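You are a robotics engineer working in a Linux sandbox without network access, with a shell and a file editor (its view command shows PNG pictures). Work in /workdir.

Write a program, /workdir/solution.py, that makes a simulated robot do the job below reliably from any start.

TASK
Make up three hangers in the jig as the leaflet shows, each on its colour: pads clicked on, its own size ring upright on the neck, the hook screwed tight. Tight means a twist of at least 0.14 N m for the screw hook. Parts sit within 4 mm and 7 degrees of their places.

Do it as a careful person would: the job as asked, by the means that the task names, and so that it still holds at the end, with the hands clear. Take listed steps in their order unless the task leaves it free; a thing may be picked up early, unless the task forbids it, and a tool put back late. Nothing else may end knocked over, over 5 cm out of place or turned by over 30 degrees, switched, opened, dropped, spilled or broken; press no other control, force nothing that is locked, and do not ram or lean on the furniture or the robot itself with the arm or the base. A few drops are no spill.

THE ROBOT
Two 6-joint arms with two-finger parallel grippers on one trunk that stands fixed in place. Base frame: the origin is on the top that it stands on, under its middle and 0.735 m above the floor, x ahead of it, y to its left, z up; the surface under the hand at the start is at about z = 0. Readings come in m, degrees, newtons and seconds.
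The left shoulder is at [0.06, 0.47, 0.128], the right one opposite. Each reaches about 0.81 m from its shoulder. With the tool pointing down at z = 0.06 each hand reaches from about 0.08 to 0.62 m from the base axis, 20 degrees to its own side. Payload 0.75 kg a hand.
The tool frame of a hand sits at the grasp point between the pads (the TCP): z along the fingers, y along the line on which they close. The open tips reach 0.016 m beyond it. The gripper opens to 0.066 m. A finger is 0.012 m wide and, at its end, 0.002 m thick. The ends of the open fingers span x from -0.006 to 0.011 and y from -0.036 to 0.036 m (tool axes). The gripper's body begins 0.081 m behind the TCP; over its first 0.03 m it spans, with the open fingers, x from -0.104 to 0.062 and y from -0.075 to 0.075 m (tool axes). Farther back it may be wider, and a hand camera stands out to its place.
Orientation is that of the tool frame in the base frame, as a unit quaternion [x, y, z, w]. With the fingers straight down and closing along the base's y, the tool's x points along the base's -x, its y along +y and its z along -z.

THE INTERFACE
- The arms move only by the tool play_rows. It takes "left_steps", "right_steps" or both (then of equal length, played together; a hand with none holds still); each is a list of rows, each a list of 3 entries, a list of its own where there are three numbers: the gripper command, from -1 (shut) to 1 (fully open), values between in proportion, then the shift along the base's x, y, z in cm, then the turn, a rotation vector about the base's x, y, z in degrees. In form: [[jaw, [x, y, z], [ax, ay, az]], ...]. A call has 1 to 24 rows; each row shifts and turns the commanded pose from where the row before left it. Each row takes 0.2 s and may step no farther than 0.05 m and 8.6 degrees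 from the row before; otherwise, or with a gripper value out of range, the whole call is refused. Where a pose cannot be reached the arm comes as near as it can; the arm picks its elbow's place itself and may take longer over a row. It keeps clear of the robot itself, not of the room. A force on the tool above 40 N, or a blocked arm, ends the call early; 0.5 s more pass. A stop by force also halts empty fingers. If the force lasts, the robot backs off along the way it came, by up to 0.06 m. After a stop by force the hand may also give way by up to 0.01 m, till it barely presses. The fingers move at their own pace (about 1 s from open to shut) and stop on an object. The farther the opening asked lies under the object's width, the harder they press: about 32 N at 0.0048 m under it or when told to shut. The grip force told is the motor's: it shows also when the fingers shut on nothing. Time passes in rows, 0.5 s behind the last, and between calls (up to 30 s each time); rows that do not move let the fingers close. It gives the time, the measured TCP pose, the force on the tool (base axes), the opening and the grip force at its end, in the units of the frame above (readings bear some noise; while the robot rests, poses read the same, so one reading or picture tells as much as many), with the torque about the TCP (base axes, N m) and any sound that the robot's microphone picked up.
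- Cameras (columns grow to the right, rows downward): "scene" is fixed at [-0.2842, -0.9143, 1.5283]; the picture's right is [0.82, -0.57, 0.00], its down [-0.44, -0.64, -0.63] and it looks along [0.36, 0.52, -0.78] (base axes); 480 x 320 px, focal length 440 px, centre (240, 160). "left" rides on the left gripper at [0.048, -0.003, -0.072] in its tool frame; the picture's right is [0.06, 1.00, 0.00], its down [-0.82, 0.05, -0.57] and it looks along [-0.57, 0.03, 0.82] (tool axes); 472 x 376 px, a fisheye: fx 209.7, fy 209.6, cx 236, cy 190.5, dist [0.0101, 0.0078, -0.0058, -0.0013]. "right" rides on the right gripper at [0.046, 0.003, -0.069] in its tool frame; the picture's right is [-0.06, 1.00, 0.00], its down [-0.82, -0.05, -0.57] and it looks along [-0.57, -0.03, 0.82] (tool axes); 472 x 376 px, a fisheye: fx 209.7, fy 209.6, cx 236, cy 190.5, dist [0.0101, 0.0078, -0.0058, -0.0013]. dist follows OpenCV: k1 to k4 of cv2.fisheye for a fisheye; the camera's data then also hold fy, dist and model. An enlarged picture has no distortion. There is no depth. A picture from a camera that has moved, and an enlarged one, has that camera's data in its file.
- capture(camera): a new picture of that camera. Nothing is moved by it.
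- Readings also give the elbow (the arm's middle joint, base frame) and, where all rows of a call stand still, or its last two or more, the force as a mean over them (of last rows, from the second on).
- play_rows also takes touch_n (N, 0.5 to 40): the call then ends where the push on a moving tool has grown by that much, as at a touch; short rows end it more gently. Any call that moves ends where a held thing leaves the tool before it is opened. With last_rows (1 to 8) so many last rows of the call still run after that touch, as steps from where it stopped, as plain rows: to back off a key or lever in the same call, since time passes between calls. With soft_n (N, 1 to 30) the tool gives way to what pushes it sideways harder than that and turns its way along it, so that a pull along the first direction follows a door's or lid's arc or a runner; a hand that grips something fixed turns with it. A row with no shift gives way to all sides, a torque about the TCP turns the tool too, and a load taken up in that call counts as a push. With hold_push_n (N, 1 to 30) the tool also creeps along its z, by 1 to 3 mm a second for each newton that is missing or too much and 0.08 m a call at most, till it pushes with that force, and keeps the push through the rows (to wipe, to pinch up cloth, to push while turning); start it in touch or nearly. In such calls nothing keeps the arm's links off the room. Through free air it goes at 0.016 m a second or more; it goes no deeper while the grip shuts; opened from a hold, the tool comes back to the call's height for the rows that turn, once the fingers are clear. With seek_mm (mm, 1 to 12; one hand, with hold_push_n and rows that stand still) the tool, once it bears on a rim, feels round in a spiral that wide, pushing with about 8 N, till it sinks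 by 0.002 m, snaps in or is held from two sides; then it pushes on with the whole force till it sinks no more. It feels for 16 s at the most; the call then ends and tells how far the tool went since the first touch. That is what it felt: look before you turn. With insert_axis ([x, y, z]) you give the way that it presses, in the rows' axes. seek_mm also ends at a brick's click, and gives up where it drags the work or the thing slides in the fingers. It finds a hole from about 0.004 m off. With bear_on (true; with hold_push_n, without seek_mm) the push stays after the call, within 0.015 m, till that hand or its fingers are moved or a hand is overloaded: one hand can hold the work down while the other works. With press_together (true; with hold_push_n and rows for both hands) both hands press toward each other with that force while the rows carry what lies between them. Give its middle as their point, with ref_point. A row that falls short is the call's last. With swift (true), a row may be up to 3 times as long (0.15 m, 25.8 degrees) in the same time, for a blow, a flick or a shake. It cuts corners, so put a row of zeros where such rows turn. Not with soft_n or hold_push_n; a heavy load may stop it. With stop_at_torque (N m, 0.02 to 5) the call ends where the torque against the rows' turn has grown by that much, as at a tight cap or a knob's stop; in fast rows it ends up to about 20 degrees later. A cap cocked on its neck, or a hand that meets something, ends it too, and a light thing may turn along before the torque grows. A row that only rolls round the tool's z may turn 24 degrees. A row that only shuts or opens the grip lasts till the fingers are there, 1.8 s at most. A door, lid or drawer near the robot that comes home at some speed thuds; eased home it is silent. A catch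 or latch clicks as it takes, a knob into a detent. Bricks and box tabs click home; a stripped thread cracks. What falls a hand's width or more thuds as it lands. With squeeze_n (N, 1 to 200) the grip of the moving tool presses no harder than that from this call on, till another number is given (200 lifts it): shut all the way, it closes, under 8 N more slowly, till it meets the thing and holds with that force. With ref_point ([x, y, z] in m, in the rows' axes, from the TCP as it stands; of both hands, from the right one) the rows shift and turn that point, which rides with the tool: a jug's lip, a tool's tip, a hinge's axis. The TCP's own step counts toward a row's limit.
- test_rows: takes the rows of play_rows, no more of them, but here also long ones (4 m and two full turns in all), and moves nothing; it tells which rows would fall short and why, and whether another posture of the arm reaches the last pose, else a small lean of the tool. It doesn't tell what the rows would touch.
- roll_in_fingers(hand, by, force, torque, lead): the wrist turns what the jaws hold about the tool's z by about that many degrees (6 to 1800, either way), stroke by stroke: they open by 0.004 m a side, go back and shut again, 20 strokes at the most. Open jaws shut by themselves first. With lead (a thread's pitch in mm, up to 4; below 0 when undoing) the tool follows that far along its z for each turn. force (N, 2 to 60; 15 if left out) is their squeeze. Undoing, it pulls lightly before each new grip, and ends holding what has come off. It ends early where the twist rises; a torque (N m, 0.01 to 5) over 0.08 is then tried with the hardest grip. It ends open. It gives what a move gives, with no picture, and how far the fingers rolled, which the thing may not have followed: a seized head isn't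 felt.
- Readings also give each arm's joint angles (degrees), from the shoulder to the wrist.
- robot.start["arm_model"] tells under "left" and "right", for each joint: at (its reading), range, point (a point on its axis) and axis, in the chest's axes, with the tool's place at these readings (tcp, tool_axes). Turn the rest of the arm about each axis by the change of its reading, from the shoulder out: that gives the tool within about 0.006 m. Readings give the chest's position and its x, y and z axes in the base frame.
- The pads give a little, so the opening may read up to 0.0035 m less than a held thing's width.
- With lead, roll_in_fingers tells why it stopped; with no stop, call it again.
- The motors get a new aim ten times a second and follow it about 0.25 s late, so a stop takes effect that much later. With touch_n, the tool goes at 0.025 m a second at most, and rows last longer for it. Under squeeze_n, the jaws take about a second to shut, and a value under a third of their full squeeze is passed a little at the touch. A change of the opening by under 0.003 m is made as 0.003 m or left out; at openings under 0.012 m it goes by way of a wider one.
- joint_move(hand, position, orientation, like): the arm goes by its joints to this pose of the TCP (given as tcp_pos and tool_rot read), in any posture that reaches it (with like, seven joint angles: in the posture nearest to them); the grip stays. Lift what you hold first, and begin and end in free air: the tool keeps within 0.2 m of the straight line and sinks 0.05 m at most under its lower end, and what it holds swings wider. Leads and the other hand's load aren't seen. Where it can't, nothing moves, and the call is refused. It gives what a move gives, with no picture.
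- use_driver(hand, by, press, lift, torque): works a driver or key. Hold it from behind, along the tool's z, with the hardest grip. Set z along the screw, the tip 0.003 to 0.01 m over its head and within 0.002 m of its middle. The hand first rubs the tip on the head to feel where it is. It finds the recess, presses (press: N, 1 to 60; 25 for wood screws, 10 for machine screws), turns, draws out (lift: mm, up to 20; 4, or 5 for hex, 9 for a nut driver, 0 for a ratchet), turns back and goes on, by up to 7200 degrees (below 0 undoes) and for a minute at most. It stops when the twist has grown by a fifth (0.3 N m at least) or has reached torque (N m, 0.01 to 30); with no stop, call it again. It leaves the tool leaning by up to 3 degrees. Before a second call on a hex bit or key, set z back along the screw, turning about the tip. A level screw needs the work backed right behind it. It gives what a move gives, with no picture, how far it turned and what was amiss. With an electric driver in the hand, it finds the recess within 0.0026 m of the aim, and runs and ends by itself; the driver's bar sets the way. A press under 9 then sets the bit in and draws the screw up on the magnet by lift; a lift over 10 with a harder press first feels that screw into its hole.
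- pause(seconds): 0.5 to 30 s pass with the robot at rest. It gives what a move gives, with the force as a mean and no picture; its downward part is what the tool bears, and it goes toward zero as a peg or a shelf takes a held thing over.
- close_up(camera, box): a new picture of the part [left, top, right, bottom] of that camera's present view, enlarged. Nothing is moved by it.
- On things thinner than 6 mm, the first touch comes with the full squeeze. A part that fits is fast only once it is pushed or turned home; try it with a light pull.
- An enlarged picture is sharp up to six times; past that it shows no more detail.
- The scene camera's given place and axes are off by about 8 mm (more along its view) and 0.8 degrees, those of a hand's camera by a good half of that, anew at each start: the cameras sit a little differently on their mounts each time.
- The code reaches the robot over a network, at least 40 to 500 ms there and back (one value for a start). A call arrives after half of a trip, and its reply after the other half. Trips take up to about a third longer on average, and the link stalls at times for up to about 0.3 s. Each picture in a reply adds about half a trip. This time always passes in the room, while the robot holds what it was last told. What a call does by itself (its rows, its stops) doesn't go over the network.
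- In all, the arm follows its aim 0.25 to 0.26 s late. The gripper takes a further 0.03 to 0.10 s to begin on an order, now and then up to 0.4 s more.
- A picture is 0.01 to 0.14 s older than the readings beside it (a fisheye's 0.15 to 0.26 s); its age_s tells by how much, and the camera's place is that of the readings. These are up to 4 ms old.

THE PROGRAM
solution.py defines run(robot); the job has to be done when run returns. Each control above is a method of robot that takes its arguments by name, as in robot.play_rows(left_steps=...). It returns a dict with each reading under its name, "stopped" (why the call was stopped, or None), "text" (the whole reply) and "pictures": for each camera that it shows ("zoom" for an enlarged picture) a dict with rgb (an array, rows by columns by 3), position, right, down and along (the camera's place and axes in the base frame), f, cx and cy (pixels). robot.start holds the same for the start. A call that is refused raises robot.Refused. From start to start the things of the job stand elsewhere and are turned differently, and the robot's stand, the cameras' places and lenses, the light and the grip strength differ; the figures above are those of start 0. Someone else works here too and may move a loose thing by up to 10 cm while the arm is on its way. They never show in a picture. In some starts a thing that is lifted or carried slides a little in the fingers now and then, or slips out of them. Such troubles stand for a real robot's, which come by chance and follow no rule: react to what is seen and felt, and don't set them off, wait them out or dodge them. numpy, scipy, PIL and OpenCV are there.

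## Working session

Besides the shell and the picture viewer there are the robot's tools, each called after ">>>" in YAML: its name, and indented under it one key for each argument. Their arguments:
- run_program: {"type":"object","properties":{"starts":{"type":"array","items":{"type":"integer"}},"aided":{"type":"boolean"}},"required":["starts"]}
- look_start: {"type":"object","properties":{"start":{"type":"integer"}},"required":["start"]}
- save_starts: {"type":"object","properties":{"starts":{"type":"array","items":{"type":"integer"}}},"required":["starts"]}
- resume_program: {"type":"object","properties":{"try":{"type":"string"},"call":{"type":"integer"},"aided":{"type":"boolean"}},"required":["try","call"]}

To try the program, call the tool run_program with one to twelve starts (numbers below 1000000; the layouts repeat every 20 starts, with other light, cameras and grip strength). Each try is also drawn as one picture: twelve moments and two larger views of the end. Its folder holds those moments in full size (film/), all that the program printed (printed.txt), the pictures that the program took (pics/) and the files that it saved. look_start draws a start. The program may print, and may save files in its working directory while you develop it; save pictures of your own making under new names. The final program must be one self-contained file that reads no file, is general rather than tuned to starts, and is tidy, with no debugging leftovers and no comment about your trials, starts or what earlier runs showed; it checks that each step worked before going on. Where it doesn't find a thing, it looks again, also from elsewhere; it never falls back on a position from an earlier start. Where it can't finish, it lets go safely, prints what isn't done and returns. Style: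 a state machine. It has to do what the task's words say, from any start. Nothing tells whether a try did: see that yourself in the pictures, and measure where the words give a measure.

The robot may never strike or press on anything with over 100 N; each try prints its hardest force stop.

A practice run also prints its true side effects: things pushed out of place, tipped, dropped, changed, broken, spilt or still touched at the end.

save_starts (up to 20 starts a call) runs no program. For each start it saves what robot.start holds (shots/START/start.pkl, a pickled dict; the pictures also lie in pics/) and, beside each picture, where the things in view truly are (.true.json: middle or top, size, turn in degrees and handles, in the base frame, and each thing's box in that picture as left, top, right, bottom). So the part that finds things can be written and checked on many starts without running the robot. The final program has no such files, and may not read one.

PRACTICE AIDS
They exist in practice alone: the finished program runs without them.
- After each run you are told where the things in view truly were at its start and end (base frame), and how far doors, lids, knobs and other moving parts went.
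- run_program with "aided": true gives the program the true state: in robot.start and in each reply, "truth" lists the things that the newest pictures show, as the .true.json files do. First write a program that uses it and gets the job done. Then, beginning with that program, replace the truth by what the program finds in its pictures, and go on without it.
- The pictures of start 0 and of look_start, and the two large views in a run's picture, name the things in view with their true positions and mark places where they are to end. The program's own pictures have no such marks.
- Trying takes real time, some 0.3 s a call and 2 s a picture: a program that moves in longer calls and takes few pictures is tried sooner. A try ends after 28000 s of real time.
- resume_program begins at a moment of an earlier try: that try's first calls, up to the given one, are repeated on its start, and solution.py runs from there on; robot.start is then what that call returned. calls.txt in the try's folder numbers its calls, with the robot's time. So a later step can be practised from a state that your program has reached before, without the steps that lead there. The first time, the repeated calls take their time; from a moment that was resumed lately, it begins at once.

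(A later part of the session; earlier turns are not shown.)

```bash
cd /workdir; cat src/e_kinematics.py src/f_arm.py
```

```text
from d_parts import *  # DEV


# ---------------------------------------------------------------------------------------------
# Kinematics. The world frame is the jig's: its origin lies on the table under the jig's middle.
# ---------------------------------------------------------------------------------------------

SHOULDERS = {"left": np.array([0.06, 0.47, 0.128]), "right": np.array([0.06, -0.47, 0.128])}
UPPER_ARM, FOREARM, WRIST = np.array([0.05955, 0, 0.3]), 0.3, 0.1997
JOINT_LOW = np.array([-120, -70, 27, -140, 12, -169])
JOINT_HIGH = np.array([120, 66, 150, 140, 121, 169])
DOWNWARD = np.diag([-1.0, 1.0, -1.0])


def hinge(axis, degrees):
    """Rotation matrices about the y (1) or z (2) axis."""
    radians = np.radians(degrees)
    a, b = (axis + 1) % 3, (axis + 2) % 3
    result = np.zeros(np.shape(radians) + (3, 3))
    result[..., axis, axis] = 1
    result[..., a, a] = result[..., b, b] = np.cos(radians)
    result[..., b, a] = np.sin(radians)
    result[..., a, b] = -np.sin(radians)
    return result


def links(joints):
    """The elbow, the wrist and the tool's pose, from the shoulder."""
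    q = np.moveaxis(joints, -1, 0)
    waist = hinge(2, q[0])
    forearm = waist @ hinge(1, q[1] + q[2])
    elbow = waist @ hinge(1, q[1]) @ UPPER_ARM
    wrist = elbow + FOREARM * forearm[..., 2]
    tool = np.zeros(q.shape[1:] + (4, 4))
    tool[..., :3, :3] = forearm @ hinge(2, q[3]) @ hinge(1, q[4]) @ hinge(2, q[5])
    tool[..., :3, 3] = wrist + WRIST * tool[..., :3, 2]
    tool[..., 3, 3] = 1
    return elbow, wrist, tool


def solve(tool):
    """Joint angles for tool poses that are given from the shoulder; out of reach the elbow is straight."""
    wrist = tool[..., :3, 3] - WRIST * tool[..., :3, 2]
    upper, crook = norm(UPPER_ARM), math.atan2(UPPER_ARM[0], UPPER_ARM[2])
    bend = np.arccos(np.clip(((wrist ** 2).sum(-1) - upper ** 2 - FOREARM ** 2) / (2 * upper * FOREARM), -1, 1))
    waist = np.degrees(np.arctan2(wrist[..., 1], wrist[..., 0]))
    lift = np.degrees(np.arctan2(np.hypot(wrist[..., 0], wrist[..., 1]), wrist[..., 2]) - crook
                      - np.arctan2(FOREARM * np.sin(bend), upper + FOREARM * np.cos(bend)))
    elbow = np.degrees(bend + crook)
    rest = np.swapaxes(hinge(2, waist) @ hinge(1, lift + elbow), -1, -2) @ tool[..., :3, :3]
    return np.stack([waist, lift, elbow, np.degrees(np.arctan2(rest[..., 1, 2], rest[..., 0, 2])),
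                     np.degrees(np.arccos(np.clip(rest[..., 2, 2], -1, 1))),
                     np.degrees(np.arctan2(rest[..., 2, 1], -rest[..., 2, 0]))], -1)


def leeway(joints):
    """How many degrees the joints keep from the ends of their working range."""
    return np.minimum(joints - JOINT_LOW, JOINT_HIGH - joints).min(-1)


def pointing(yaw=0.0, lean=0.0):
    """The tool pointing down, then leant towards where its camera looks, which is along yaw."""
    return turn(Z * yaw) @ turn(Y * -lean) @ DOWNWARD


def differences(a, b):
    """Poses b as small shifts and turns (radians) in the axes of poses a."""
    back = np.swapaxes(a[..., :3, :3], -1, -2)
    shift = (back @ (b[..., :3, 3] - a[..., :3, 3])[..., None])[..., 0]
    return np.concatenate([shift, Rotation.from_matrix(back @ b[..., :3, :3]).as_rotvec()], -1)


class Kinematics:
    """Where the tool truly is at given joint readings, as learnt from pictures of the bench.

    The unknowns are the shoulder's pose, the zero of each joint and a small offset of the tool.
    """

    PRIOR = np.concatenate([[0.04, 0.04, 0.005], np.radians([0.6, 0.6, 5, 0.8, 0.8, 0.8, 3.5, 1.5, 4]),
                            [0.0015] * 3, np.radians([0.4] * 3)])
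    SCATTER = np.concatenate([[0.4 * MM] * 3, np.radians([0.1] * 3)])

    def __init__(self, shoulder):
        self.origin = shoulder
        self.values = np.zeros(18)
        self.doubt = np.diag(self.PRIOR ** 2)
        self.sightings = []

    @property
    def shoulder(self):
        return self.origin @ nudge(self.values[:6])

    def tool(self, joints, values=None):
        values = self.values if values is None else values
        return self.origin @ nudge(values[:6]) @ links(joints + np.degrees(values[6:12]))[2] @ nudge(values[12:])

    def joints(self, tools):
        return solve(inv(self.shoulder) @ tools @ inv(nudge(self.values[12:]))) - np.degrees(self.values[6:12])

    def slopes(self, joints):
        now = self.tool(joints)
        return np.stack([differences(now, self.tool(joints, self.values + step))
                         for step in np.eye(18) * 1e-6], -1) * 1e6

    def spread(self, joints):
        """The doubt of the tool's pose, along (m) and about (degrees) its own axes."""
        slopes = self.slopes(joints)
        sigma = np.sqrt(np.diag(slopes @ self.doubt @ slopes.T) + self.SCATTER ** 2)
        return np.concatenate([sigma[:3], np.degrees(sigma[3:])])

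    def learn(self, joints, tool, doubt):
        self.sightings.append((joints, tool, np.linalg.inv(doubt + np.diag(self.SCATTER ** 2))))
        joints, tools, weights = map(np.array, zip(*self.sightings))
        for attempt in range(4 if len(joints) < 12 else 2):
            misses, slopes = differences(self.tool(joints), tools), self.slopes(joints)
            surprise = np.einsum("ni,nij,nj->n", misses, weights, misses)
            trust = 1 / (1 + surprise / 20) if attempt or len(joints) >= 12 else np.ones(len(joints))
            weighted = np.swapaxes(slopes, 1, 2) @ (weights * trust[:, None, None])
            self.doubt = np.linalg.inv((weighted @ slopes).sum(0) + np.diag(self.PRIOR ** -2.0))
            self.values = self.values + self.doubt @ (
                (weighted @ misses[..., None]).sum(0)[:, 0] - self.values / self.PRIOR ** 2)


# ---------------------------------------------------------------------------------------------
# Keeping clear of things
# ---------------------------------------------------------------------------------------------

def crate(low, high, spacing):
    """Points all over a box, in m, from sizes in mm."""
    axes = [np.linspace(a, b, math.ceil((b - a) / spacing) + 1) for a, b in zip(low, high)]
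    points = np.stack(np.meshgrid(*axes), -1).reshape(-1, 3)
    return points[(np.isclose(points, low) | np.isclose(points, high)).any(1)] * MM


def finger_points():
    """Points on the finger that lies towards +y, from its inner face at the tip."""
    sections = np.array([(16, -1.5, 8.5, 0, 1.6), (-30, -18, 17.5, 4.6, 22), (-55, -29, 34, 6, 30),
                         (-81, -24, 22, 6, 30)])
    rows = []
    for z in (16, 12, 8, 3, -2, -8, -14, -21, -29, -37, -46, -55, -66):
        low, high, inner, outer = (np.interp(-z, -sections[:, 0], sections[:, n]) for n in range(1, 5))
        rows += [(x, y, z) for x in np.linspace(low, high, math.ceil((high - low) / 9) + 1)
                 for y in np.linspace(inner, outer, math.ceil((outer - inner) / 9) + 1)]
    return np.array(rows) * MM


FINGER_POINTS = finger_points()
BODY_POINTS = np.vstack([crate((-23, -75, -108), (23, 75, -81), 16), crate((-34, -30, -135), (34, 30, -85), 20),
                         crate((-104, -23, -135), (-50, 23, -84), 18), crate((42, -10, -88), (62, 10, -66), 22)])


class Room:
    """The height of everything that stands on the table."""

    CELL = 2 * MM
    CORNER = np.array([-0.5, -0.76])
    SIZE = (500, 760)

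    def __init__(self, items, ground=None):
        self.heights = np.zeros(self.SIZE, np.float32) if ground is None else ground.heights.copy()
        self.widened = {}
        for shape, place in items:
            for lump in shape.lumps:
                self.stamp(lump, place)

    def cells(self, points):
        cells = np.rint((points[..., :2] - self.CORNER) / self.CELL).astype(int)
        return cells[..., 0].clip(0, self.SIZE[0] - 1), cells[..., 1].clip(0, self.SIZE[1] - 1)

    def stamp(self, lump, place):
        window = tuple(slice(max(c.min() - 1, 0), c.max() + 2) for c in self.cells(put(place, lump.points)))
        x, y = (self.CORNER[n] + np.arange(self.SIZE[n])[window[n]] * self.CELL for n in (0, 1))
        normals = lump.planes[:, :3] @ place[:3, :3].T
        room = normals @ place[:3, 3] - lump.planes[:, 3] + np.hypot(normals[:, 0], normals[:, 1]) * self.CELL / 2
        rise = np.where(np.abs(normals[:, 2]) < 1e-6, 1e-6, normals[:, 2])
        levels = (room - x[:, None, None] * normals[:, 0] - y[:, None] * normals[:, 1]) / rise
        top = np.minimum(levels[..., rise > 0].min(-1), put(place, lump.points)[:, 2].max())
        solid = top >= levels[..., rise < 0].max(-1)
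        self.heights[window] = np.maximum(self.heights[window], np.where(solid, top, 0))

    def level(self, points, radius=0.0):
        """The greatest height within a radius of each point."""
        cells = round(radius / self.CELL)
        if cells not in self.widened:
            form = cv2.MORPH_ELLIPSE if 1 < cells < 8 else cv2.MORPH_RECT
            self.widened[cells] = cv2.dilate(self.heights, cv2.getStructuringElement(form, (2 * cells + 1,) * 2))
        return self.widened[cells][self.cells(points)]

    def headroom(self, tools, points, radius):
        """How far points that ride on each pose stay above things."""
        spots = points @ np.swapaxes(tools[..., :3, :3], -1, -2) + tools[..., None, :3, 3]
        return (spots[..., 2] - self.level(spots, radius)).min(-1)

    def admits(self, tools, opening, margin, under=None):
        """Whether the hand is clear at each pose: by margin to the sides, by under below the fingers."""
        finger = FINGER_POINTS + Y * opening / 2
        under = margin if under is None else under
        return ((self.headroom(tools, np.vstack([finger, finger * [1, -1, 1]]), margin) > under)
                & (self.headroom(tools, BODY_POINTS, margin + 7 * MM) > margin + 2 * MM))
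from e_kinematics import *  # DEV


# ---------------------------------------------------------------------------------------------
# One arm: moving, gripping and looking
# ---------------------------------------------------------------------------------------------

WIDE = 0.066
JOINT = np.eye(6)


def sag(joints):
    """By how many degrees the joints would hang under their aims if they had no friction."""
    return np.array([0, 2.35 * norm(links(joints)[1][:2]), 0.45, 0, 0.1, 0])


def stiction(joints):
    """How many degrees an aim has to lead before its joint follows."""
    return np.array([0.08, 1.65 * norm(links(joints)[1][:2]), 0.42, 0.12, 0.25, 0.18])


class Trouble(Exception):
    """A step did not go as planned."""


class Link:
    """Passes calls on to the robot, and keeps its newest readings and what it has heard."""

    def __init__(self, robot):
        self.robot = robot
        self.readings = robot.start
        self.sounds = []

    def call(self, control, **arguments):
        try:
            reply = getattr(self.robot, control)(**arguments)
        except self.robot.Refused as refusal:
            raise Trouble(f"{control} was refused: {refusal}") from None
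        if "time" in reply:
            self.readings = reply
            self.sounds += [line for line in reply["text"].splitlines() if "sound" in line or "heard" in line]
        return reply


class Arm:
    def __init__(self, link, side):
        self.link, self.side = link, side
        self.signs = np.array([-1, 1, 1, -1, 1, -1]) if side == "left" else np.ones(6)
        self.kinematics = Kinematics(pose(SHOULDERS[side]))
        self.lens = View(link.readings["pictures"][side])
        self.mount = inv(self.read_pose()) @ self.lens.frame
        self.aim = self.neutral
        self.aim_known = False
        self.opening = WIDE
        self.view = None

    def reading(self, name):
        return self.link.readings[f"{self.side}_{name}"]

    def read_pose(self):
        return pose(self.reading("tcp_pos"), Rotation.from_quat(self.reading("tool_rot")).as_matrix())

    @property
    def joints(self):
        """The joint readings, made finer by the reading of the tool's pose."""
        joints = np.delete(self.reading("joint angles"), 2) * self.signs
        tool = links(joints)[2]
        weights = np.array([1e4] * 3 + [1e3] * 3)
        slopes = 100 * differences(tool, links(joints + np.eye(6) / 100)[2]) * weights
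        miss = differences(tool, pose(-SHOULDERS[self.side]) @ self.read_pose()) * weights
        return joints + np.linalg.solve(slopes @ slopes.T + np.eye(6) * 1100, slopes @ miss)

    @property
    def neutral(self):
        """The aim under which no joint tends to move."""
        joints = self.joints
        return joints - sag(joints)

    @property
    def tool(self):
        return self.kinematics.tool(self.joints)

    @property
    def width(self):
        return self.reading("grip_width")

    # Moving

    def anchor(self):
        """In free air, gives the robot its aim outright, since stops and pushes shift the aim."""
        if not self.aim_known:
            self.aim = self.neutral
            told = links(self.aim)[2]
            self.link.call("joint_move", hand=self.side, position=(told[:3, 3] + SHOULDERS[self.side]).tolist(),
                           orientation=Rotation.from_matrix(told[:3, :3]).as_quat().tolist(),
                           like=np.insert(self.aim * self.signs, 2, 0).tolist())
            self.aim_known = True

    def play(self, aims, **options):
        """Plays one row for each aim. Tells whether they all ran."""
        jaw = float(np.clip(2 * self.opening / WIDE - 1, -1, 1))
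        for first in range(0, len(aims), 24):
            batch = np.array([self.aim, *aims[first:first + 24]])
            told = links(batch)[2]
            rows = [[jaw, (100 * (b - a)[:3, 3]).tolist(), turn_of(b[:3, :3] @ a[:3, :3].T).tolist()]
                    for a, b in zip(told, told[1:])]
            reply = self.link.call("play_rows", **{f"{self.side}_steps": rows}, **options)
            self.aim = batch[-1]
            cut_short = bool(reply["stopped"]) or "out of reach" in reply["text"]
            if cut_short:
                self.aim = self.neutral
            if cut_short or "hold_push_n" in options or "soft_n" in options:
                self.aim_known = False
            if cut_short:
                return False
        return True

    def aims_along(self, path, stride):
        """Aims that draw the joints along a path in spite of their sag and friction."""
        aims, before = [], self.joints
        pull = (self.aim - self.neutral) / stiction(before)
        for joints in path:
            change = joints - before
            pull = pull + (np.sign(change) - pull) * np.clip((np.abs(change) - 0.02) / 0.08, 0, 1)
            last, before = (aims or [self.aim])[-1], joints
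            for count in itertools.count(1):
                steps = np.linspace(last, joints - sag(joints) + pull * stiction(joints), count + 1)
                told = links(steps)[2]
                moves = differences(told[:-1], told[1:])
                if (np.linalg.norm(moves[:, :3], axis=1).max() < stride
                        and np.linalg.norm(moves[:, 3:], axis=1).max() < math.radians(8.3)):
                    break
            aims += list(steps[1:])
        return aims

    def follow(self, path, stride=0.04, rest=1, **options):
        """Moves through joint angles. Tells whether it ran to the end."""
        aims = self.aims_along(path, stride)
        return self.play(aims + aims[-1:] * rest, **options)

    def line(self, start, goal, step=0.012):
        distance, degrees = gap(start, goal)
        count = max(1, math.ceil(distance / step), math.ceil(degrees / 6))
        return self.kinematics.joints(np.array([blend(start, goal, k / count) for k in range(1, count + 1)]))

    def slide(self, goal, step=0.012, **options):
        """Moves the tool along a straight line. Tells whether it ran to the end."""
        path = self.line(self.tool, goal, step)
        if leeway(path).min() < min(-4, leeway(self.joints) - 1):
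            raise Trouble("the way is out of reach")
        return self.follow(path, **options)

    def shift(self, way, **options):
        """Moves the aim by a vector of the world, leaving the joints to trail as they do."""
        told = links(self.aim)[2]
        way = self.kinematics.shoulder[:3, :3].T @ way
        count = math.ceil(norm(way) / (4 * MM))
        return self.play([solve(pose(way * k / count) @ told) for k in range(1, count + 1)], **options)

    def clear(self, room, joints, opening, margin, under=None, load=None):
        """Which postures are in range and keep the arm, the hand and its load off things."""
        elbow, wrist, _ = links(joints + np.degrees(self.kinematics.values[6:12]))
        tools = self.kinematics.tool(joints)
        crook = hinge(2, joints[..., 0]) @ hinge(1, joints[..., 1]) @ (UPPER_ARM * Z)
        limb = np.stack([crook] + [elbow + share * (wrist - elbow) for share in (0, 0.4, 0.6, 0.8, 1)], -2)
        limb = np.concatenate([put(self.kinematics.shoulder, limb),
                               (tools[..., :3, 3] - 0.16 * tools[..., :3, 2])[..., None, :]], -2)
        clear = (limb[..., 2] - room.level(limb, 0.04)).min(-1) > 0.04
        clear &= room.admits(tools, opening, margin, under)
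        return clear if load is None else clear & (room.headroom(tools, load, margin) > margin)

    def route(self, room, start, goal, load=None):
        """A clear path between two postures, by way of raised ones where need be."""
        opening = max(self.opening, self.width)
        for margin in (0.02, 0.008, 0.003):
            for up, down in ((0, 0), (5, 5), (12, 0), (0, 12), (12, 12), (22, 10), (10, 22), (22, 22), (38, 38)):
                corners = [start, start - np.eye(6)[1] * up, goal - np.eye(6)[1] * down, goal]
                path = np.vstack([np.linspace(a, b, 2 + int(np.abs(b - a).max() / 1.5))
                                  for a, b in zip(corners, corners[1:])])
                spots = self.kinematics.tool(path)[:, :3, 3]
                way = np.minimum(np.linalg.norm(spots - spots[0], axis=1), np.linalg.norm(spots - spots[-1], axis=1))
                way += np.minimum(np.abs(path - start).max(1), np.abs(path - goal).max(1)) * MM
                if (self.clear(room, path[way > 0.008], opening, 0.003, load=load).all()
                        and self.clear(room, path[way > 2.5 * margin], opening, margin, load=load).all()):
                    return [b for a, b in zip(corners, corners[1:]) if np.any(a != b)] or [goal]
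        return None

    def travel(self, room, goal, load=None):
        self.anchor()
        path = self.route(room, self.joints, goal, load)
        if path is None:
            raise Trouble("there is no clear way")
        if not self.follow(path, rest=2):
            raise Trouble("the arm was stopped on its way")

    def grip(self, opening, **options):
        self.opening = opening
        self.play([self.aim] * 2, **options)
        return self.width

    # Looking

    def look(self, points=None, least=60):
        """A picture, enlarged round the points if there are any."""
        if points is None:
            picture = self.link.call("capture", camera=self.side)["pictures"][self.side]
        else:
            lens = self.lens
            lens.frame = self.tool @ self.mount
            pixels = lens.pixels(points)
            half = min(max(np.ptp(pixels, axis=0).max() / 2 + 8, least / 2), 140)
            middle = np.clip((pixels.min(0) + pixels.max(0)) / 2, half, [lens.width - half, lens.height - half])
            box = [int(value) for value in (*(middle - half), *(middle + half))]
            picture = self.link.call("close_up", camera=self.side, box=box)["pictures"]["zoom"]
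        view = View(picture)
        view.joints = self.joints
        view.fingers = fingers_at(self.width)
        self.pose_view(view)
        self.view = view if points is None else self.view
        return view

    def viewpoint(self, room, spot, distance, slant=0, side=None):
        """The cost and the posture of a clear view of a spot, at a slant from above and from that side."""
        ways = np.array([(tilt, yaw, roll) for tilt in range(max(slant - 24, 0), slant + 25, 12)
                         for yaw in range(0, 360, 30 if tilt else 360) for roll in range(0, 360, 20)])
        cameras = np.tile(pose(spot), (len(ways), 1, 1))
        cameras[:, :3, :3] = hinge(2, ways[:, 1]) @ hinge(1, ways[:, 0]) @ hinge(2, ways[:, 2]) @ DOWNWARD
        joints = self.kinematics.joints(cameras @ pose(-Z * distance) @ spin(X * -22) @ inv(self.mount))
        costs = np.abs(ways[:, 0] - slant) / 10 + np.abs(joints - self.joints).max(1) / 150
        costs += 3 / (1 + leeway(joints).clip(0) / 2) + (0 if side is None else np.abs(wrap(ways[:, 1] - side)) / 30)
        costs[(leeway(joints) < 2) | ~self.clear(room, joints, WIDE, 0.02)] = np.inf
        return costs.min(), joints[np.argmin(costs)]

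    def pose_view(self, view):
        """Sets a view where the newest knowledge of the arm has it."""
        view.tool = self.kinematics.tool(view.joints)
        view.frame = view.tool @ self.mount
        view.screens = [(shape, inv(self.mount) @ place, 1.5 * MM) for shape, place in view.fingers]

    def find_mount(self):
        """Fits the fingers in the hand's own pictures, which tells how the camera sits on the hand."""
        views = []
        for opening in (0.02, 0.043, WIDE):
            self.grip(opening)
            whole = self.link.call("capture", camera=self.side)["pictures"][self.side]
            middle = self.link.call("close_up", camera=self.side, box=[126, 100, 346, 320])["pictures"]["zoom"]
            for picture in (whole, middle):
                views.append(View(picture))
                views[-1].frame, views[-1].fingers = self.mount, fingers_at(self.width)
        pivot = pose(self.mount[:3, 3])
        options = dict(parts=lambda view: [(shape, inv(pivot) @ place) for shape, place in view.fingers],
                       spread=np.array([0.004] * 3 + [0.4] * 3), only=lambda points: points[:, 2] > -0.0285, pitch=4)
        rough = Fit(views[::2], pivot=pivot, reaches=(28, 16, 8, 4), **options)
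        fit = Fit(views, pivot=rough.pivot, reaches=(6, 4, 3), **options)
        if fit.share > 0.6:
            self.mount = pivot @ inv(fit.pivot) @ self.mount
        return fit.share > 0.6

    def take_bearings(self, view, others=(), guesses=(np.eye(4),)):
        """Fits the bench in a view, and learns from that where the tool is."""
        spread = np.minimum(self.kinematics.spread(view.joints), [0.008] * 3 + [3] * 3)
        blur = 3 * (spread[:3].max() / 0.25 + math.radians(spread[3:].max())) * view.focal[0]
        reaches = [reach for reach in (25, 12) if reach < 2 * blur] + [5, 3]
        best = None
        for guess in guesses:
            tool = view.tool @ guess
            view.frame = tool @ self.mount
            fit = Fit([view], [(BENCH, inv(tool))], tool, 3 * spread, reaches, others)
            if best is None or fit.share > best[0].share:
                best = fit, tidy(inv(fit.motion) @ tool)
            if fit.share > 0.75:
                break
        fit, tool = best
        found = fit.share > 0.6 and fit.count > 60
        if found:
            self.kinematics.learn(view.joints, tool, fit.doubt)
        self.pose_view(view)
        return found
```

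```bash
cd /workdir; cat src/g_setup.py src/h_kinds.py src/i_find.py
```

```text
from f_arm import *  # DEV


# ---------------------------------------------------------------------------------------------
# Finding the jig, and calibrating an arm on it
# ---------------------------------------------------------------------------------------------

def painted(rgb, colour):
    """Where a picture shows the paint of the parts of that colour."""
    r, g, b = np.moveaxis(rgb, -1, 0)
    total = r + g + b + 30
    if colour == YELLOW:
        return (g - b > 0.235 * total) & (r - g < 0.22 * total)
    if colour == RED:
        return (r - g > 0.26 * total) & (g - b < 0.1 * total)
    return b - r > 0.11 * total


def blobs(mask, least):
    """The pixels (column, row) of each patch of a mask."""
    count, labels, stats, _ = cv2.connectedComponentsWithStats(mask.astype(np.uint8))
    return [np.argwhere(labels == n)[:, ::-1] for n in range(1, count) if stats[n, cv2.CC_STAT_AREA] >= least]


def guess_jig(view):
    """Poses of the jig that go with the red and blue patches in a view, the likeliest first."""
    rgb = cv2.GaussianBlur(view.rgb.astype(np.float32), (0, 0), 1)
    patches = {}
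    for colour in (RED, BLUE):
        boxes = [cv2.minAreaRect(view.on_level(blob, PLATE_TOP * MM)[:, :2].astype(np.float32) / MM)
                 for blob in blobs(painted(rgb, colour), 120)]
        patches[colour] = [box for box in boxes if 25 < min(box[1]) < 60 and 50 < max(box[1]) < 120]
    guesses = []
    for red, blue in itertools.product(patches[RED], patches[BLUE]):
        way = np.subtract(blue[0], red[0])
        if abs(norm(way) - PITCH) < 25:
            whole = max(red, blue, key=lambda box: max(box[1]))
            yaw = heading(way) + wrap(whole[2] - heading(way), 90)
            place = pose((*np.multiply(whole[0], MM), 0), turn(Z * yaw)) @ pose(-X * PITCH * MM * (whole is blue))
            guesses.append((abs(norm(way) - PITCH), place))
    return [place for _, place in sorted(guesses, key=lambda guess: guess[0])]


def posture(arm, place, yaw=0.0, lean=0.0):
    """Joint angles for a pose in the robot's own frame; y and yaw count towards the arm's side."""
    side = np.sign(SHOULDERS[arm.side][1])
    return solve(pose(np.multiply(place, (1, side, 1)) - SHOULDERS[arm.side], pointing(side * yaw, lean)))


def park(arm):
    return posture(arm, (0.27, 0.5, 0.27), 0, 0)


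def calibrate_camera(arm):
    for place, yaw, lean in (((0.38, 0.40, 0.31), 10, 45), ((0.30, 0.50, 0.30), 40, 40), ((0.33, 0.3, 0.3), 0, 0)):
        arm.anchor()
        arm.follow([posture(arm, place, yaw, lean)], rest=2)
        if arm.find_mount():
            return
    raise Trouble(f"the {arm.side} camera does not show its fingers")


def find_jig(arm):
    tilts = [spin(axis * 4 * way) for axis in (Z, X, Y) for way in (1, -1)]
    for place, yaw in (((0.29, 0.09, 0.25), -10), ((0.24, 0.03, 0.25), -30), ((0.33, 0.25, 0.27), -45),
                       ((0.2, 0.15, 0.3), 0)):
        arm.follow([posture(arm, place, yaw)], rest=2)
        arm.kinematics = Kinematics(pose(SHOULDERS[arm.side]))
        view = arm.look()
        for jig in guess_jig(view):
            arm.kinematics = Kinematics(inv(jig) @ pose(SHOULDERS[arm.side]))
            arm.pose_view(view)
            pivots = [inv(view.tool) @ tilt @ view.tool for tilt in tilts]
            if arm.take_bearings(view, guesses=[np.eye(4), *pivots]):
                return [view]
    raise Trouble("the jig is not in sight")


def calibrate_joints(arm):
    """Looks at the jig from different postures. Returns the views."""
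    views = find_jig(arm)
    nods = [spin(axis * 3 * way) for axis in (Z, X, Y) for way in (1, -1)]
    for place, yaw, lean in (((0.34, 0.10, 0.22), -60, 10), ((0.36, 0.20, 0.21), -90, 30), ((0.3, 0.02, 0.21), 45, -20),
                             ((0.24, 0.12, 0.21), 0, 25), ((0.37, 0.13, 0.21), -150, 5), ((0.38, 0.05, 0.23), -20, 15)):
        arm.follow([posture(arm, place, yaw, lean)], rest=2)
        view = arm.look()
        if arm.take_bearings(view, guesses=[np.eye(4), *nods]):
            views.append(view)
    if len(views) < 4:
        raise Trouble(f"the {arm.side} arm could not be calibrated")
    for view in views:
        arm.pose_view(view)
    return views
from g_setup import *  # DEV


# ---------------------------------------------------------------------------------------------
# Kinds of parts: how they can lie, and how they can be held
# ---------------------------------------------------------------------------------------------

TIP = np.array([3.5, 0, 16]) * MM
TILTS = np.array([turn((a, b, 0)) for a in range(-44, 45, 4) for b in range(-44, 45, 4) if math.hypot(a, b) < 45])


def pinches(point, closing, leans, width, cost=0.0, depth=0.0, along=-Z):
    """Grips that close along a line through a point, the fingers leaning about that line.

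    The fingertips go past the point by depth. Each grip is (tool pose, width, cost).
    """
    grips = []
    for side, lean in itertools.product((1, -1), leans):
        fingers = turn(closing * lean) @ along
        rotation = np.column_stack([np.cross(side * closing, fingers), side * closing, fingers])
        grips.append((pose(np.multiply(point, MM) - rotation @ (TIP - Z * depth * MM), rotation), width * MM, cost))
    return grips


class Kind:
    """What parts of one sort have in common.

    rests lists how such a part can lie on a level top, as rotation vectors; the commonest come first.
    twins are the turns about its own z that leave it as good as it was.
    least_share is how much of its outline a picture has to show where it is thought to be.
    """

    def __init__(self, name, shapes, count, least_share, weight_at, rests, twins, grips):
        self.name, self.shapes, self.count, self.least_share = name, shapes, count, least_share
        self.middle = Z * weight_at * MM
        self.twins = np.array([spin(Z * yaw) for yaw in twins])
        self.grips, self.widths, self.costs = map(np.array, zip(*grips))
        shape = next(iter(shapes.values()))
        self.hull = Lump(np.vstack([lump.points for lump in shape.lumps])).points
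        points = np.vstack([self.hull, shape.samples[:, :3]])
        self.points = points[np.unique(np.floor(points / (3 * MM)), axis=0, return_index=True)[1]]
        self.rests = [self.laid(turn(vector), np.zeros(3)) for vector in rests]

    def laid(self, rotation, spot):
        """The pose, so turned, that has its middle over a spot and its lowest point at that height."""
        return pose(spot - rotation @ self.middle * (X + Y) - Z * (self.hull @ rotation[2]).min(), rotation)

    def settled(self, place, room):
        """The pose near this one in which the part's weight lies lowest on what stands below."""
        centre = put(place, self.middle)
        arms = (self.points - self.middle) @ place[:3, :3].T @ np.swapaxes(TILTS, 1, 2)
        heights = (room.level(arms + centre) - arms[..., 2]).max(1)
        best = np.argmin(heights - 2 * MM * TILTS[:, 2, 2])
        return pose((*centre[:2], heights[best]), TILTS[best] @ place[:3, :3]) @ pose(-self.middle)


HANGER_KIND = Kind(
    "hanger", HANGERS, 3, 0.55, 33, [(0, 0, 0), (84, 0, 0)], (0, 180),
    [*pinches((27, 0, 51), Y, range(-20, 41, 10), 11.7), *pinches((-27, 0, 51), Y, range(-40, 21, 10), 11.7),
     *pinches((0, 0, 81), X, (*range(-75, -29, 15), *range(30, 76, 15)), 14.9, 4, depth=3)])
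PAD_KIND = Kind(
    "pad", {ANY: PAD}, 6, 0.45, 10, [(0, 0, 0), (90, 0, 0), (180, 0, 0), (0, 90, 0)], (0, 180),
    [*pinches((0, 0, 4.5), Y, range(-50, 51, 10), 33.6), *pinches((0, 0, 8), Y, range(-50, 51, 10), 33.6, 1),
     *pinches((0, 0, 7), Y, (*range(-180, -59, 15), *range(60, 180, 15)), 33.6, 2, depth=2),
     *pinches((0, 0, 10), X, range(-180, 180, 15), 44.3, 3, depth=3)])
RING_KIND = Kind(
    "ring", RINGS, 3, 0.55, RING_TOP / 2, [(0, 0, 0), (90, 0, 0)], (0,),
    [grip for yaw in range(0, 180, 15) for grip in
     pinches((0, 0, RING_TOP / 2), turn(Z * yaw) @ Y, range(-180, 180, 15), 27, depth=2.5)])
HOOK_KIND = Kind(
    "hook", {ANY: HOOK}, 3, 0.4, 24, [(99, 0, 0), (-99, 0, 0)], (0, 180),
    [grip for yaw in range(-30, 31, 10) for grip in pinches(
        (0, 0, 1.5), turn(Z * yaw) @ X, (*range(-135, -44, 10), *range(45, 136, 10)), 20, abs(yaw) / 20, depth=3)])
KINDS = (HANGER_KIND, PAD_KIND, RING_KIND, HOOK_KIND)


class Part:
    def __init__(self, kind, colour, place):
        self.kind, self.colour, self.place = kind, colour, place
        self.shape = kind.shapes[colour]
        self.top_known = kind is not RING_KIND

    @property
    def centre(self):
        return put(self.place, self.kind.middle)


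def lifted(poses, height):
    return pose(Z * height) @ poses


def backed(tools, distance):
    return tools @ pose(-Z * distance)
from h_kinds import *  # DEV


# ---------------------------------------------------------------------------------------------
# Hints of parts in a picture
# ---------------------------------------------------------------------------------------------

CELL = 1.25 * MM
WHY = [[(6, 9), (7.6, 4.2), (9.3, 9)], [(7.6, 4.2), (7.6, 0.4)]]
LETTERING = {
    YELLOW: [[(0.9, 6.5), (0.9, 7.8), (2.4, 8.7), (4, 7.8), (4, 6), (1, 2.5), (0.9, 0.8), (4.3, 0.8)], *WHY],
    RED: [[(3.5, 0.4), (3.5, 9), (2.9, 9), (0.6, 2.5), (4.5, 2.5)], *WHY],
    BLUE: [[(4, 7.2), (4, 8), (2.5, 8.7), (0.9, 7.8), (0.9, 1.6), (2.5, 0.7), (4.1, 1.6), (4.1, 4.3), (2.8, 5),
            (0.9, 4.3)], *WHY]}


class Overhead:
    """What a view shows of the table round a spot, redrawn as seen from straight above."""

    SIZE = 360

    def __init__(self, view, spot):
        steps = (np.arange(self.SIZE) - self.SIZE / 2) * CELL
        self.points = np.stack(np.broadcast_arrays(spot[0] + steps, spot[1] + steps[:, None], 14 * MM), -1)
        pixels = view.pixels(self.points)
        self.rgb = view.colours(pixels)
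        self.clear = view.shows(pixels) & (np.linalg.norm((self.points - spot)[..., :2], axis=-1) < 0.2)

    def leave_out(self, hidden):
        """Blanks what a test of points finds hidden."""
        coarse = self.points[1::3, 1::3]
        blank = hidden(coarse.reshape(-1, 3)).reshape(coarse.shape[:2])
        self.clear &= ~blank.repeat(3, 0).repeat(3, 1)

    def matches(self, field, patterns, least):
        """Where a field of complex values agrees with one of the patterns: the spot and the pattern."""
        spectrum = np.fft.fft2((field * self.clear).astype(np.complex64))
        scores = []
        for points, values in patterns:
            kernel = np.zeros(field.shape, np.complex64)
            np.add.at(kernel, tuple(np.rint(points / CELL).astype(int).T[::-1]), values / len(values))
            scores.append(np.fft.ifft2(spectrum * np.fft.fft2(kernel).conj()).real)
        best = np.max(scores, 0)
        peaks = np.argwhere((best == cv2.dilate(best, np.ones((21, 21)))) & (best > least) & self.clear)
        peaks = sorted(map(tuple, peaks), key=lambda peak: -best[peak])[:8]
        return [(self.points[peak], int(np.argmax([score[peak] for score in scores]))) for peak in peaks]

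    def pads(self):
        """Pale patches of a pad's outline: their spots, each with the ways the pad may be turned."""
        yaws = range(0, 180, 15)
        patterns = [trace(pad_plan()[[*range(40), 0]], spin(Z * yaw)) for yaw in yaws]
        slopes = gradient(tint(self.rgb, PALE))
        return [(spot, [turn(Z * yaws[n]) @ rest[:3, :3] for rest in PAD_KIND.rests])
                for spot, n in self.matches(blurred(-slopes / (np.abs(slopes) + 0.02), 1), patterns, 0.36)]

    def hooks(self):
        """Thin lines of a hook's form: their spots, each with the way the hook is turned."""
        turns = [turn(Z * yaw) @ rest[:3, :3] for rest in HOOK_KIND.rests for yaw in range(0, 360, 8)]
        patterns = []
        for rotation in turns:
            place = pose(rotation=rotation) @ pose(-HOOK_KIND.middle)
            lines = trace(np.vstack([-Z * STUB, wire_path()]), place), trace([(-10, 0, 1.5), (10, 0, 1.5)], place)
            points, rights = map(np.concatenate, zip(*lines))
            patterns.append((points, rights ** 2))
        shade = (100 * np.log((self.rgb[..., 2] + 22) / 22)).astype(np.uint8)
        slopes = gradient((shade - cv2.medianBlur(shade, 11).astype(np.float32)) / 100) ** 2
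        field = blurred(slopes, 1.2) / (blurred(np.abs(slopes), 1.2).real + 0.003)
        return [(spot, [turns[n]]) for spot, n in self.matches(field, patterns, 0.4)]


def blurred(field, sigma):
    real, imaginary = (cv2.GaussianBlur(np.float32(part), (0, 0), sigma) for part in (field.real, field.imag))
    return real + 1j * imaginary


def gradient(image):
    image = cv2.GaussianBlur(image, (0, 0), 0.6)
    return (cv2.Sobel(image, cv2.CV_32F, 1, 0) + 1j * cv2.Sobel(image, cv2.CV_32F, 0, 1)) / 4


def trace(corners, place):
    """Points along a line on a shape as seen from above, and the direction to the right of each."""
    flat = put(place, np.asarray(corners) * MM)[:, :2]
    points, rights = [], []
    for a, b in zip(flat, flat[1:]):
        count = math.ceil(norm(b - a) / CELL)
        points += list(np.linspace(a, b, count, endpoint=False))
        rights += [-1j * complex(*unit(b - a))] * count
    return np.array(points), np.array(rights)


def hanger_places(view, blob):
    """The poses of a hanger whose ends are those of a patch of its colour."""
    flat = view.on_level(blob, 22 * MM)
    along = flat @ np.linalg.svd(flat - flat.mean(0), full_matrices=False)[2][0]
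    if not 0.2 < np.ptp(along) < 0.33:
        return []
    first, last = flat[along < along.min() + 8 * MM].mean(0), flat[along > along.max() - 8 * MM].mean(0)
    way = unit(last - first)
    middles = [(first + last) / 2] + [first + 0.136 * way, last - 0.136 * way] * int(np.ptp(along) < 0.265)
    upright, flat = (rest[:3, :3] for rest in HANGER_KIND.rests)
    return [pose(middle, turn(Z * heading(way)) @ rotation) @ pose(-Z * 12 * MM)
            for middle in middles for rotation in (upright, flat, turn(Z * 180) @ flat)]


def lettering_sense(view, ring):
    """1 where a view shows the ring's lettering upright, -1 where upside down, 0 where it cannot tell."""
    step = 0.25
    label = np.zeros((44, 48), np.float32)
    for stroke in LETTERING[ring.colour]:
        cv2.polylines(label, [np.int32((np.multiply(stroke, (1, -1)) + (0.9, 10.1)) / step)], False, 1, 6)
    label = cv2.GaussianBlur(label, (0, 0), 1.2)
    around = np.arange(0, 7.5, step / RING_RADIUS)
    outward = np.column_stack([np.cos(around), np.sin(around), 0 * around])
    heights = np.arange(RING_TOP - 0.8, 0.7, -step)
    wall = put(ring.place, (outward * RING_RADIUS + heights[:, None, None] * Z) * MM)
    pixels = view.pixels(wall)
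    seen = (unit(view.frame[:3, 3] - wall) * (outward @ ring.place[:3, :3].T)).sum(-1) > 0.2
    seen &= view.shows(pixels) & ~view.screened(wall.reshape(-1, 3)).reshape(seen.shape)
    whole = cv2.matchTemplate(np.float32(seen), np.ones_like(label), cv2.TM_CCORR) > 0.92 * label.size
    ink = np.float32(-tint(view.colours(pixels), ring.colour))
    up, down = ((cv2.matchTemplate(ink, np.ascontiguousarray(form), cv2.TM_CCOEFF_NORMED) * whole).max()
                for form in (label, label[::-1, ::-1]))
    return int(np.sign(up - down)) if max(up, down) > 0.6 and abs(up - down) > 0.12 else 0


# ---------------------------------------------------------------------------------------------
# What stands where
# ---------------------------------------------------------------------------------------------

class Scene:
    def __init__(self, arms):
        left, right = (arm.kinematics.shoulder[:3, 3] for arm in arms)
        base = pose((left + right) / 2 * (X + Y), turn(Z * (heading(left - right) - 90)))
        self.ground = Room([(BENCH, np.eye(4)), (SURROUNDINGS, np.eye(4)),
                            (STAND, base @ pose(-X * SHOULDERS["left"]))])
        self.parts = []

    def items(self, *without):
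        return [(part.shape, part.place) for part in self.parts if part not in without]

    def room(self, *without):
        return Room(self.items(*without), self.ground)

    def lacks(self, kind, colour):
        known = sum(part.kind is kind and part.colour == colour for part in self.parts)
        return known < kind.count / len(kind.shapes)

    def missing(self):
        return [(kind, colour) for kind in KINDS for colour in kind.shapes if self.lacks(kind, colour)]

    def hidden(self, view, points):
        """Which points lie behind or within things that are known."""
        hidden = view.screened(points)
        for shape, place in [(SURROUNDINGS, np.eye(4)), *self.items()]:
            back = inv(place)
            hidden |= shape.blocks(put(back, points), put(back, view.frame[:3, 3]), 2 * MM)
        return hidden

    def match(self, view, part, places, shift, tilt, reach):
        """Fits a part from each of the poses, and moves it to the best fit if that is good.

        shift (m) and tilt (degrees) are the doubt of the poses, reach (m) the width of the search.
        """
        scale = view.focal[0] / norm(put(places[0], part.kind.middle) - view.frame[:3, 3])
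        reaches = [max(reach * scale / 2 ** n, 3) for n in range(5) if n < 3 or reach * scale / 2 ** n > 2]
        spread = np.concatenate([np.broadcast_to(shift, 3), np.broadcast_to(tilt, 3)])
        near = [(other.shape, other.place) for other in self.parts
                if other is not part and norm(other.centre - places[0][:3, 3]) < 0.2]

        def fitted(place, reaches, pitch):
            pivot = pose(put(place, part.kind.middle))
            fit = Fit([view], [(part.shape, inv(pivot) @ place)], pivot, spread, reaches, near, pitch=pitch)
            fit.place = tidy(fit.motion @ place)
            return fit

        if len(places) > 3:
            rough = sorted((fitted(place, reaches[:3], 12) for place in places), key=lambda fit: -fit.share)
            places, reaches = [fit.place for fit in rough[:3]], reaches[1:]
        fit = max((fitted(place, reaches, 5) for place in places), key=lambda fit: fit.share)
        fit.good = fit.share > part.kind.least_share and fit.count > 40
        if fit.good:
            part.place = fit.place
        return fit

    def resting(self, view, kind, rotation, spot, room):
        """The pose at rest of a part whose middle a view shows in line with a spot."""
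        pixel = view.pixels(spot)
        place = kind.laid(rotation, spot * (X + Y) + Z * room.level(spot))
        for _ in range(2):
            centre = view.on_level(pixel, put(place, kind.middle)[2])
            place = kind.settled(pose(centre, rotation) @ pose(-kind.middle), room)
        return place

    def examine(self, arm, kind, colour, places, view=None):
        """Looks closely at what may be a part, and takes it in if it is one."""
        part = Part(kind, colour, places[0])
        if not self.lacks(kind, colour) or self.hidden(view or arm.view, part.centre[None])[0]:
            return
        view = view or arm.look(np.vstack([put(place, kind.hull) for place in places]))
        if self.match(view, part, places, 4 * MM, 8, 6 * MM).good:
            self.parts.append(part)
            self.read_top(view, part)

    def read_top(self, view, part):
        if not part.top_known:
            sense = lettering_sense(view, part)
            part.top_known = sense != 0
            if sense < 0:
                part.place = part.place @ about(part.kind.middle, turn(X * 180))

    def paint_of(self, view, colour):
        """The patches of a colour that nothing known accounts for."""
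        mask = painted(cv2.GaussianBlur(view.rgb.astype(np.float32), (0, 0), 0.8), colour)
        pixels = np.argwhere(mask)[:, ::-1]
        on_plate = np.abs(view.on_level(pixels, PLATE_TOP * MM) / MM - X * PATCHES[colour] * PITCH)
        known = self.hidden(view, view.on_level(pixels, 0)) | (on_plate[:, :2] < (23, 48)).all(1)
        mask[tuple(pixels[known | ~view.shows(pixels)].T[::-1])] = False
        return sorted(blobs(cv2.morphologyEx(np.uint8(mask), cv2.MORPH_CLOSE, np.ones((3, 3))), 40), key=len)[::-1]

    def search(self, arm, spot):
        """Looks, from where the arm is, for the missing parts round a spot."""
        whole = arm.look()
        arm.take_bearings(whole, self.items())
        for colour in PATCHES:
            for blob in self.paint_of(whole, colour)[:2] * self.lacks(HANGER_KIND, colour):
                places = [HANGER_KIND.settled(place, self.ground) for place in hanger_places(whole, blob)]
                if places:
                    self.examine(arm, HANGER_KIND, colour, places, whole)
        room = self.room()
        turns = [np.eye(3)] + [turn(Z * yaw) @ turn(X * 90) for yaw in range(0, 180, 30)]
        for colour in PATCHES:
            for blob in self.paint_of(whole, colour) * self.lacks(RING_KIND, colour):
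                flat = whole.on_level(blob, 15 * MM)
                middle = (flat.min(0) + flat.max(0)) / 2
                if 18 * MM < np.ptp(flat, axis=0).max() < 45 * MM and norm(middle - spot) < 0.24:
                    places = [self.resting(whole, RING_KIND, rotation, middle, room) for rotation in turns]
                    tilted = [about(put(places[0], RING_KIND.middle), turn(turn(Z * yaw) @ X * 33)) @ places[0]
                              for yaw in range(0, 360, 60)]
                    self.examine(arm, RING_KIND, colour, places + tilted)
        if self.lacks(PAD_KIND, ANY) or self.lacks(HOOK_KIND, ANY):
            for view in (arm.look(spot[None], 260), whole):
                overhead = Overhead(view, spot)
                for kind, hints in ((PAD_KIND, overhead.pads), (HOOK_KIND, overhead.hooks)):
                    if self.lacks(kind, ANY):
                        overhead.leave_out(lambda points: self.hidden(view, points))
                        for middle, turns in hints():
                            self.examine(arm, kind, ANY, [self.resting(view, kind, r, middle, room) for r in turns])
            self.search_sockets(arm, whole, spot)

    def search_sockets(self, arm, view, spot):
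        """A hook that stands in a socket hides the socket's wooden top."""
        for x, y in SOCKETS:
            top = np.array([x, y, SOCKET_TOP]) * MM
            rim = top + circle(6.5, 0, 12) * MM
            pixels = view.pixels(rim)
            if norm(top - spot) < 0.2 and view.shows(pixels).all() and not self.hidden(view, rim).any():
                red, _, blue = view.colours(pixels[None])[0].T
                if np.median(red / (blue + 1)) < 1.7:
                    self.examine(arm, HOOK_KIND, ANY, [pose(top, turn(Z * yaw)) for yaw in range(0, 360, 20)])
```

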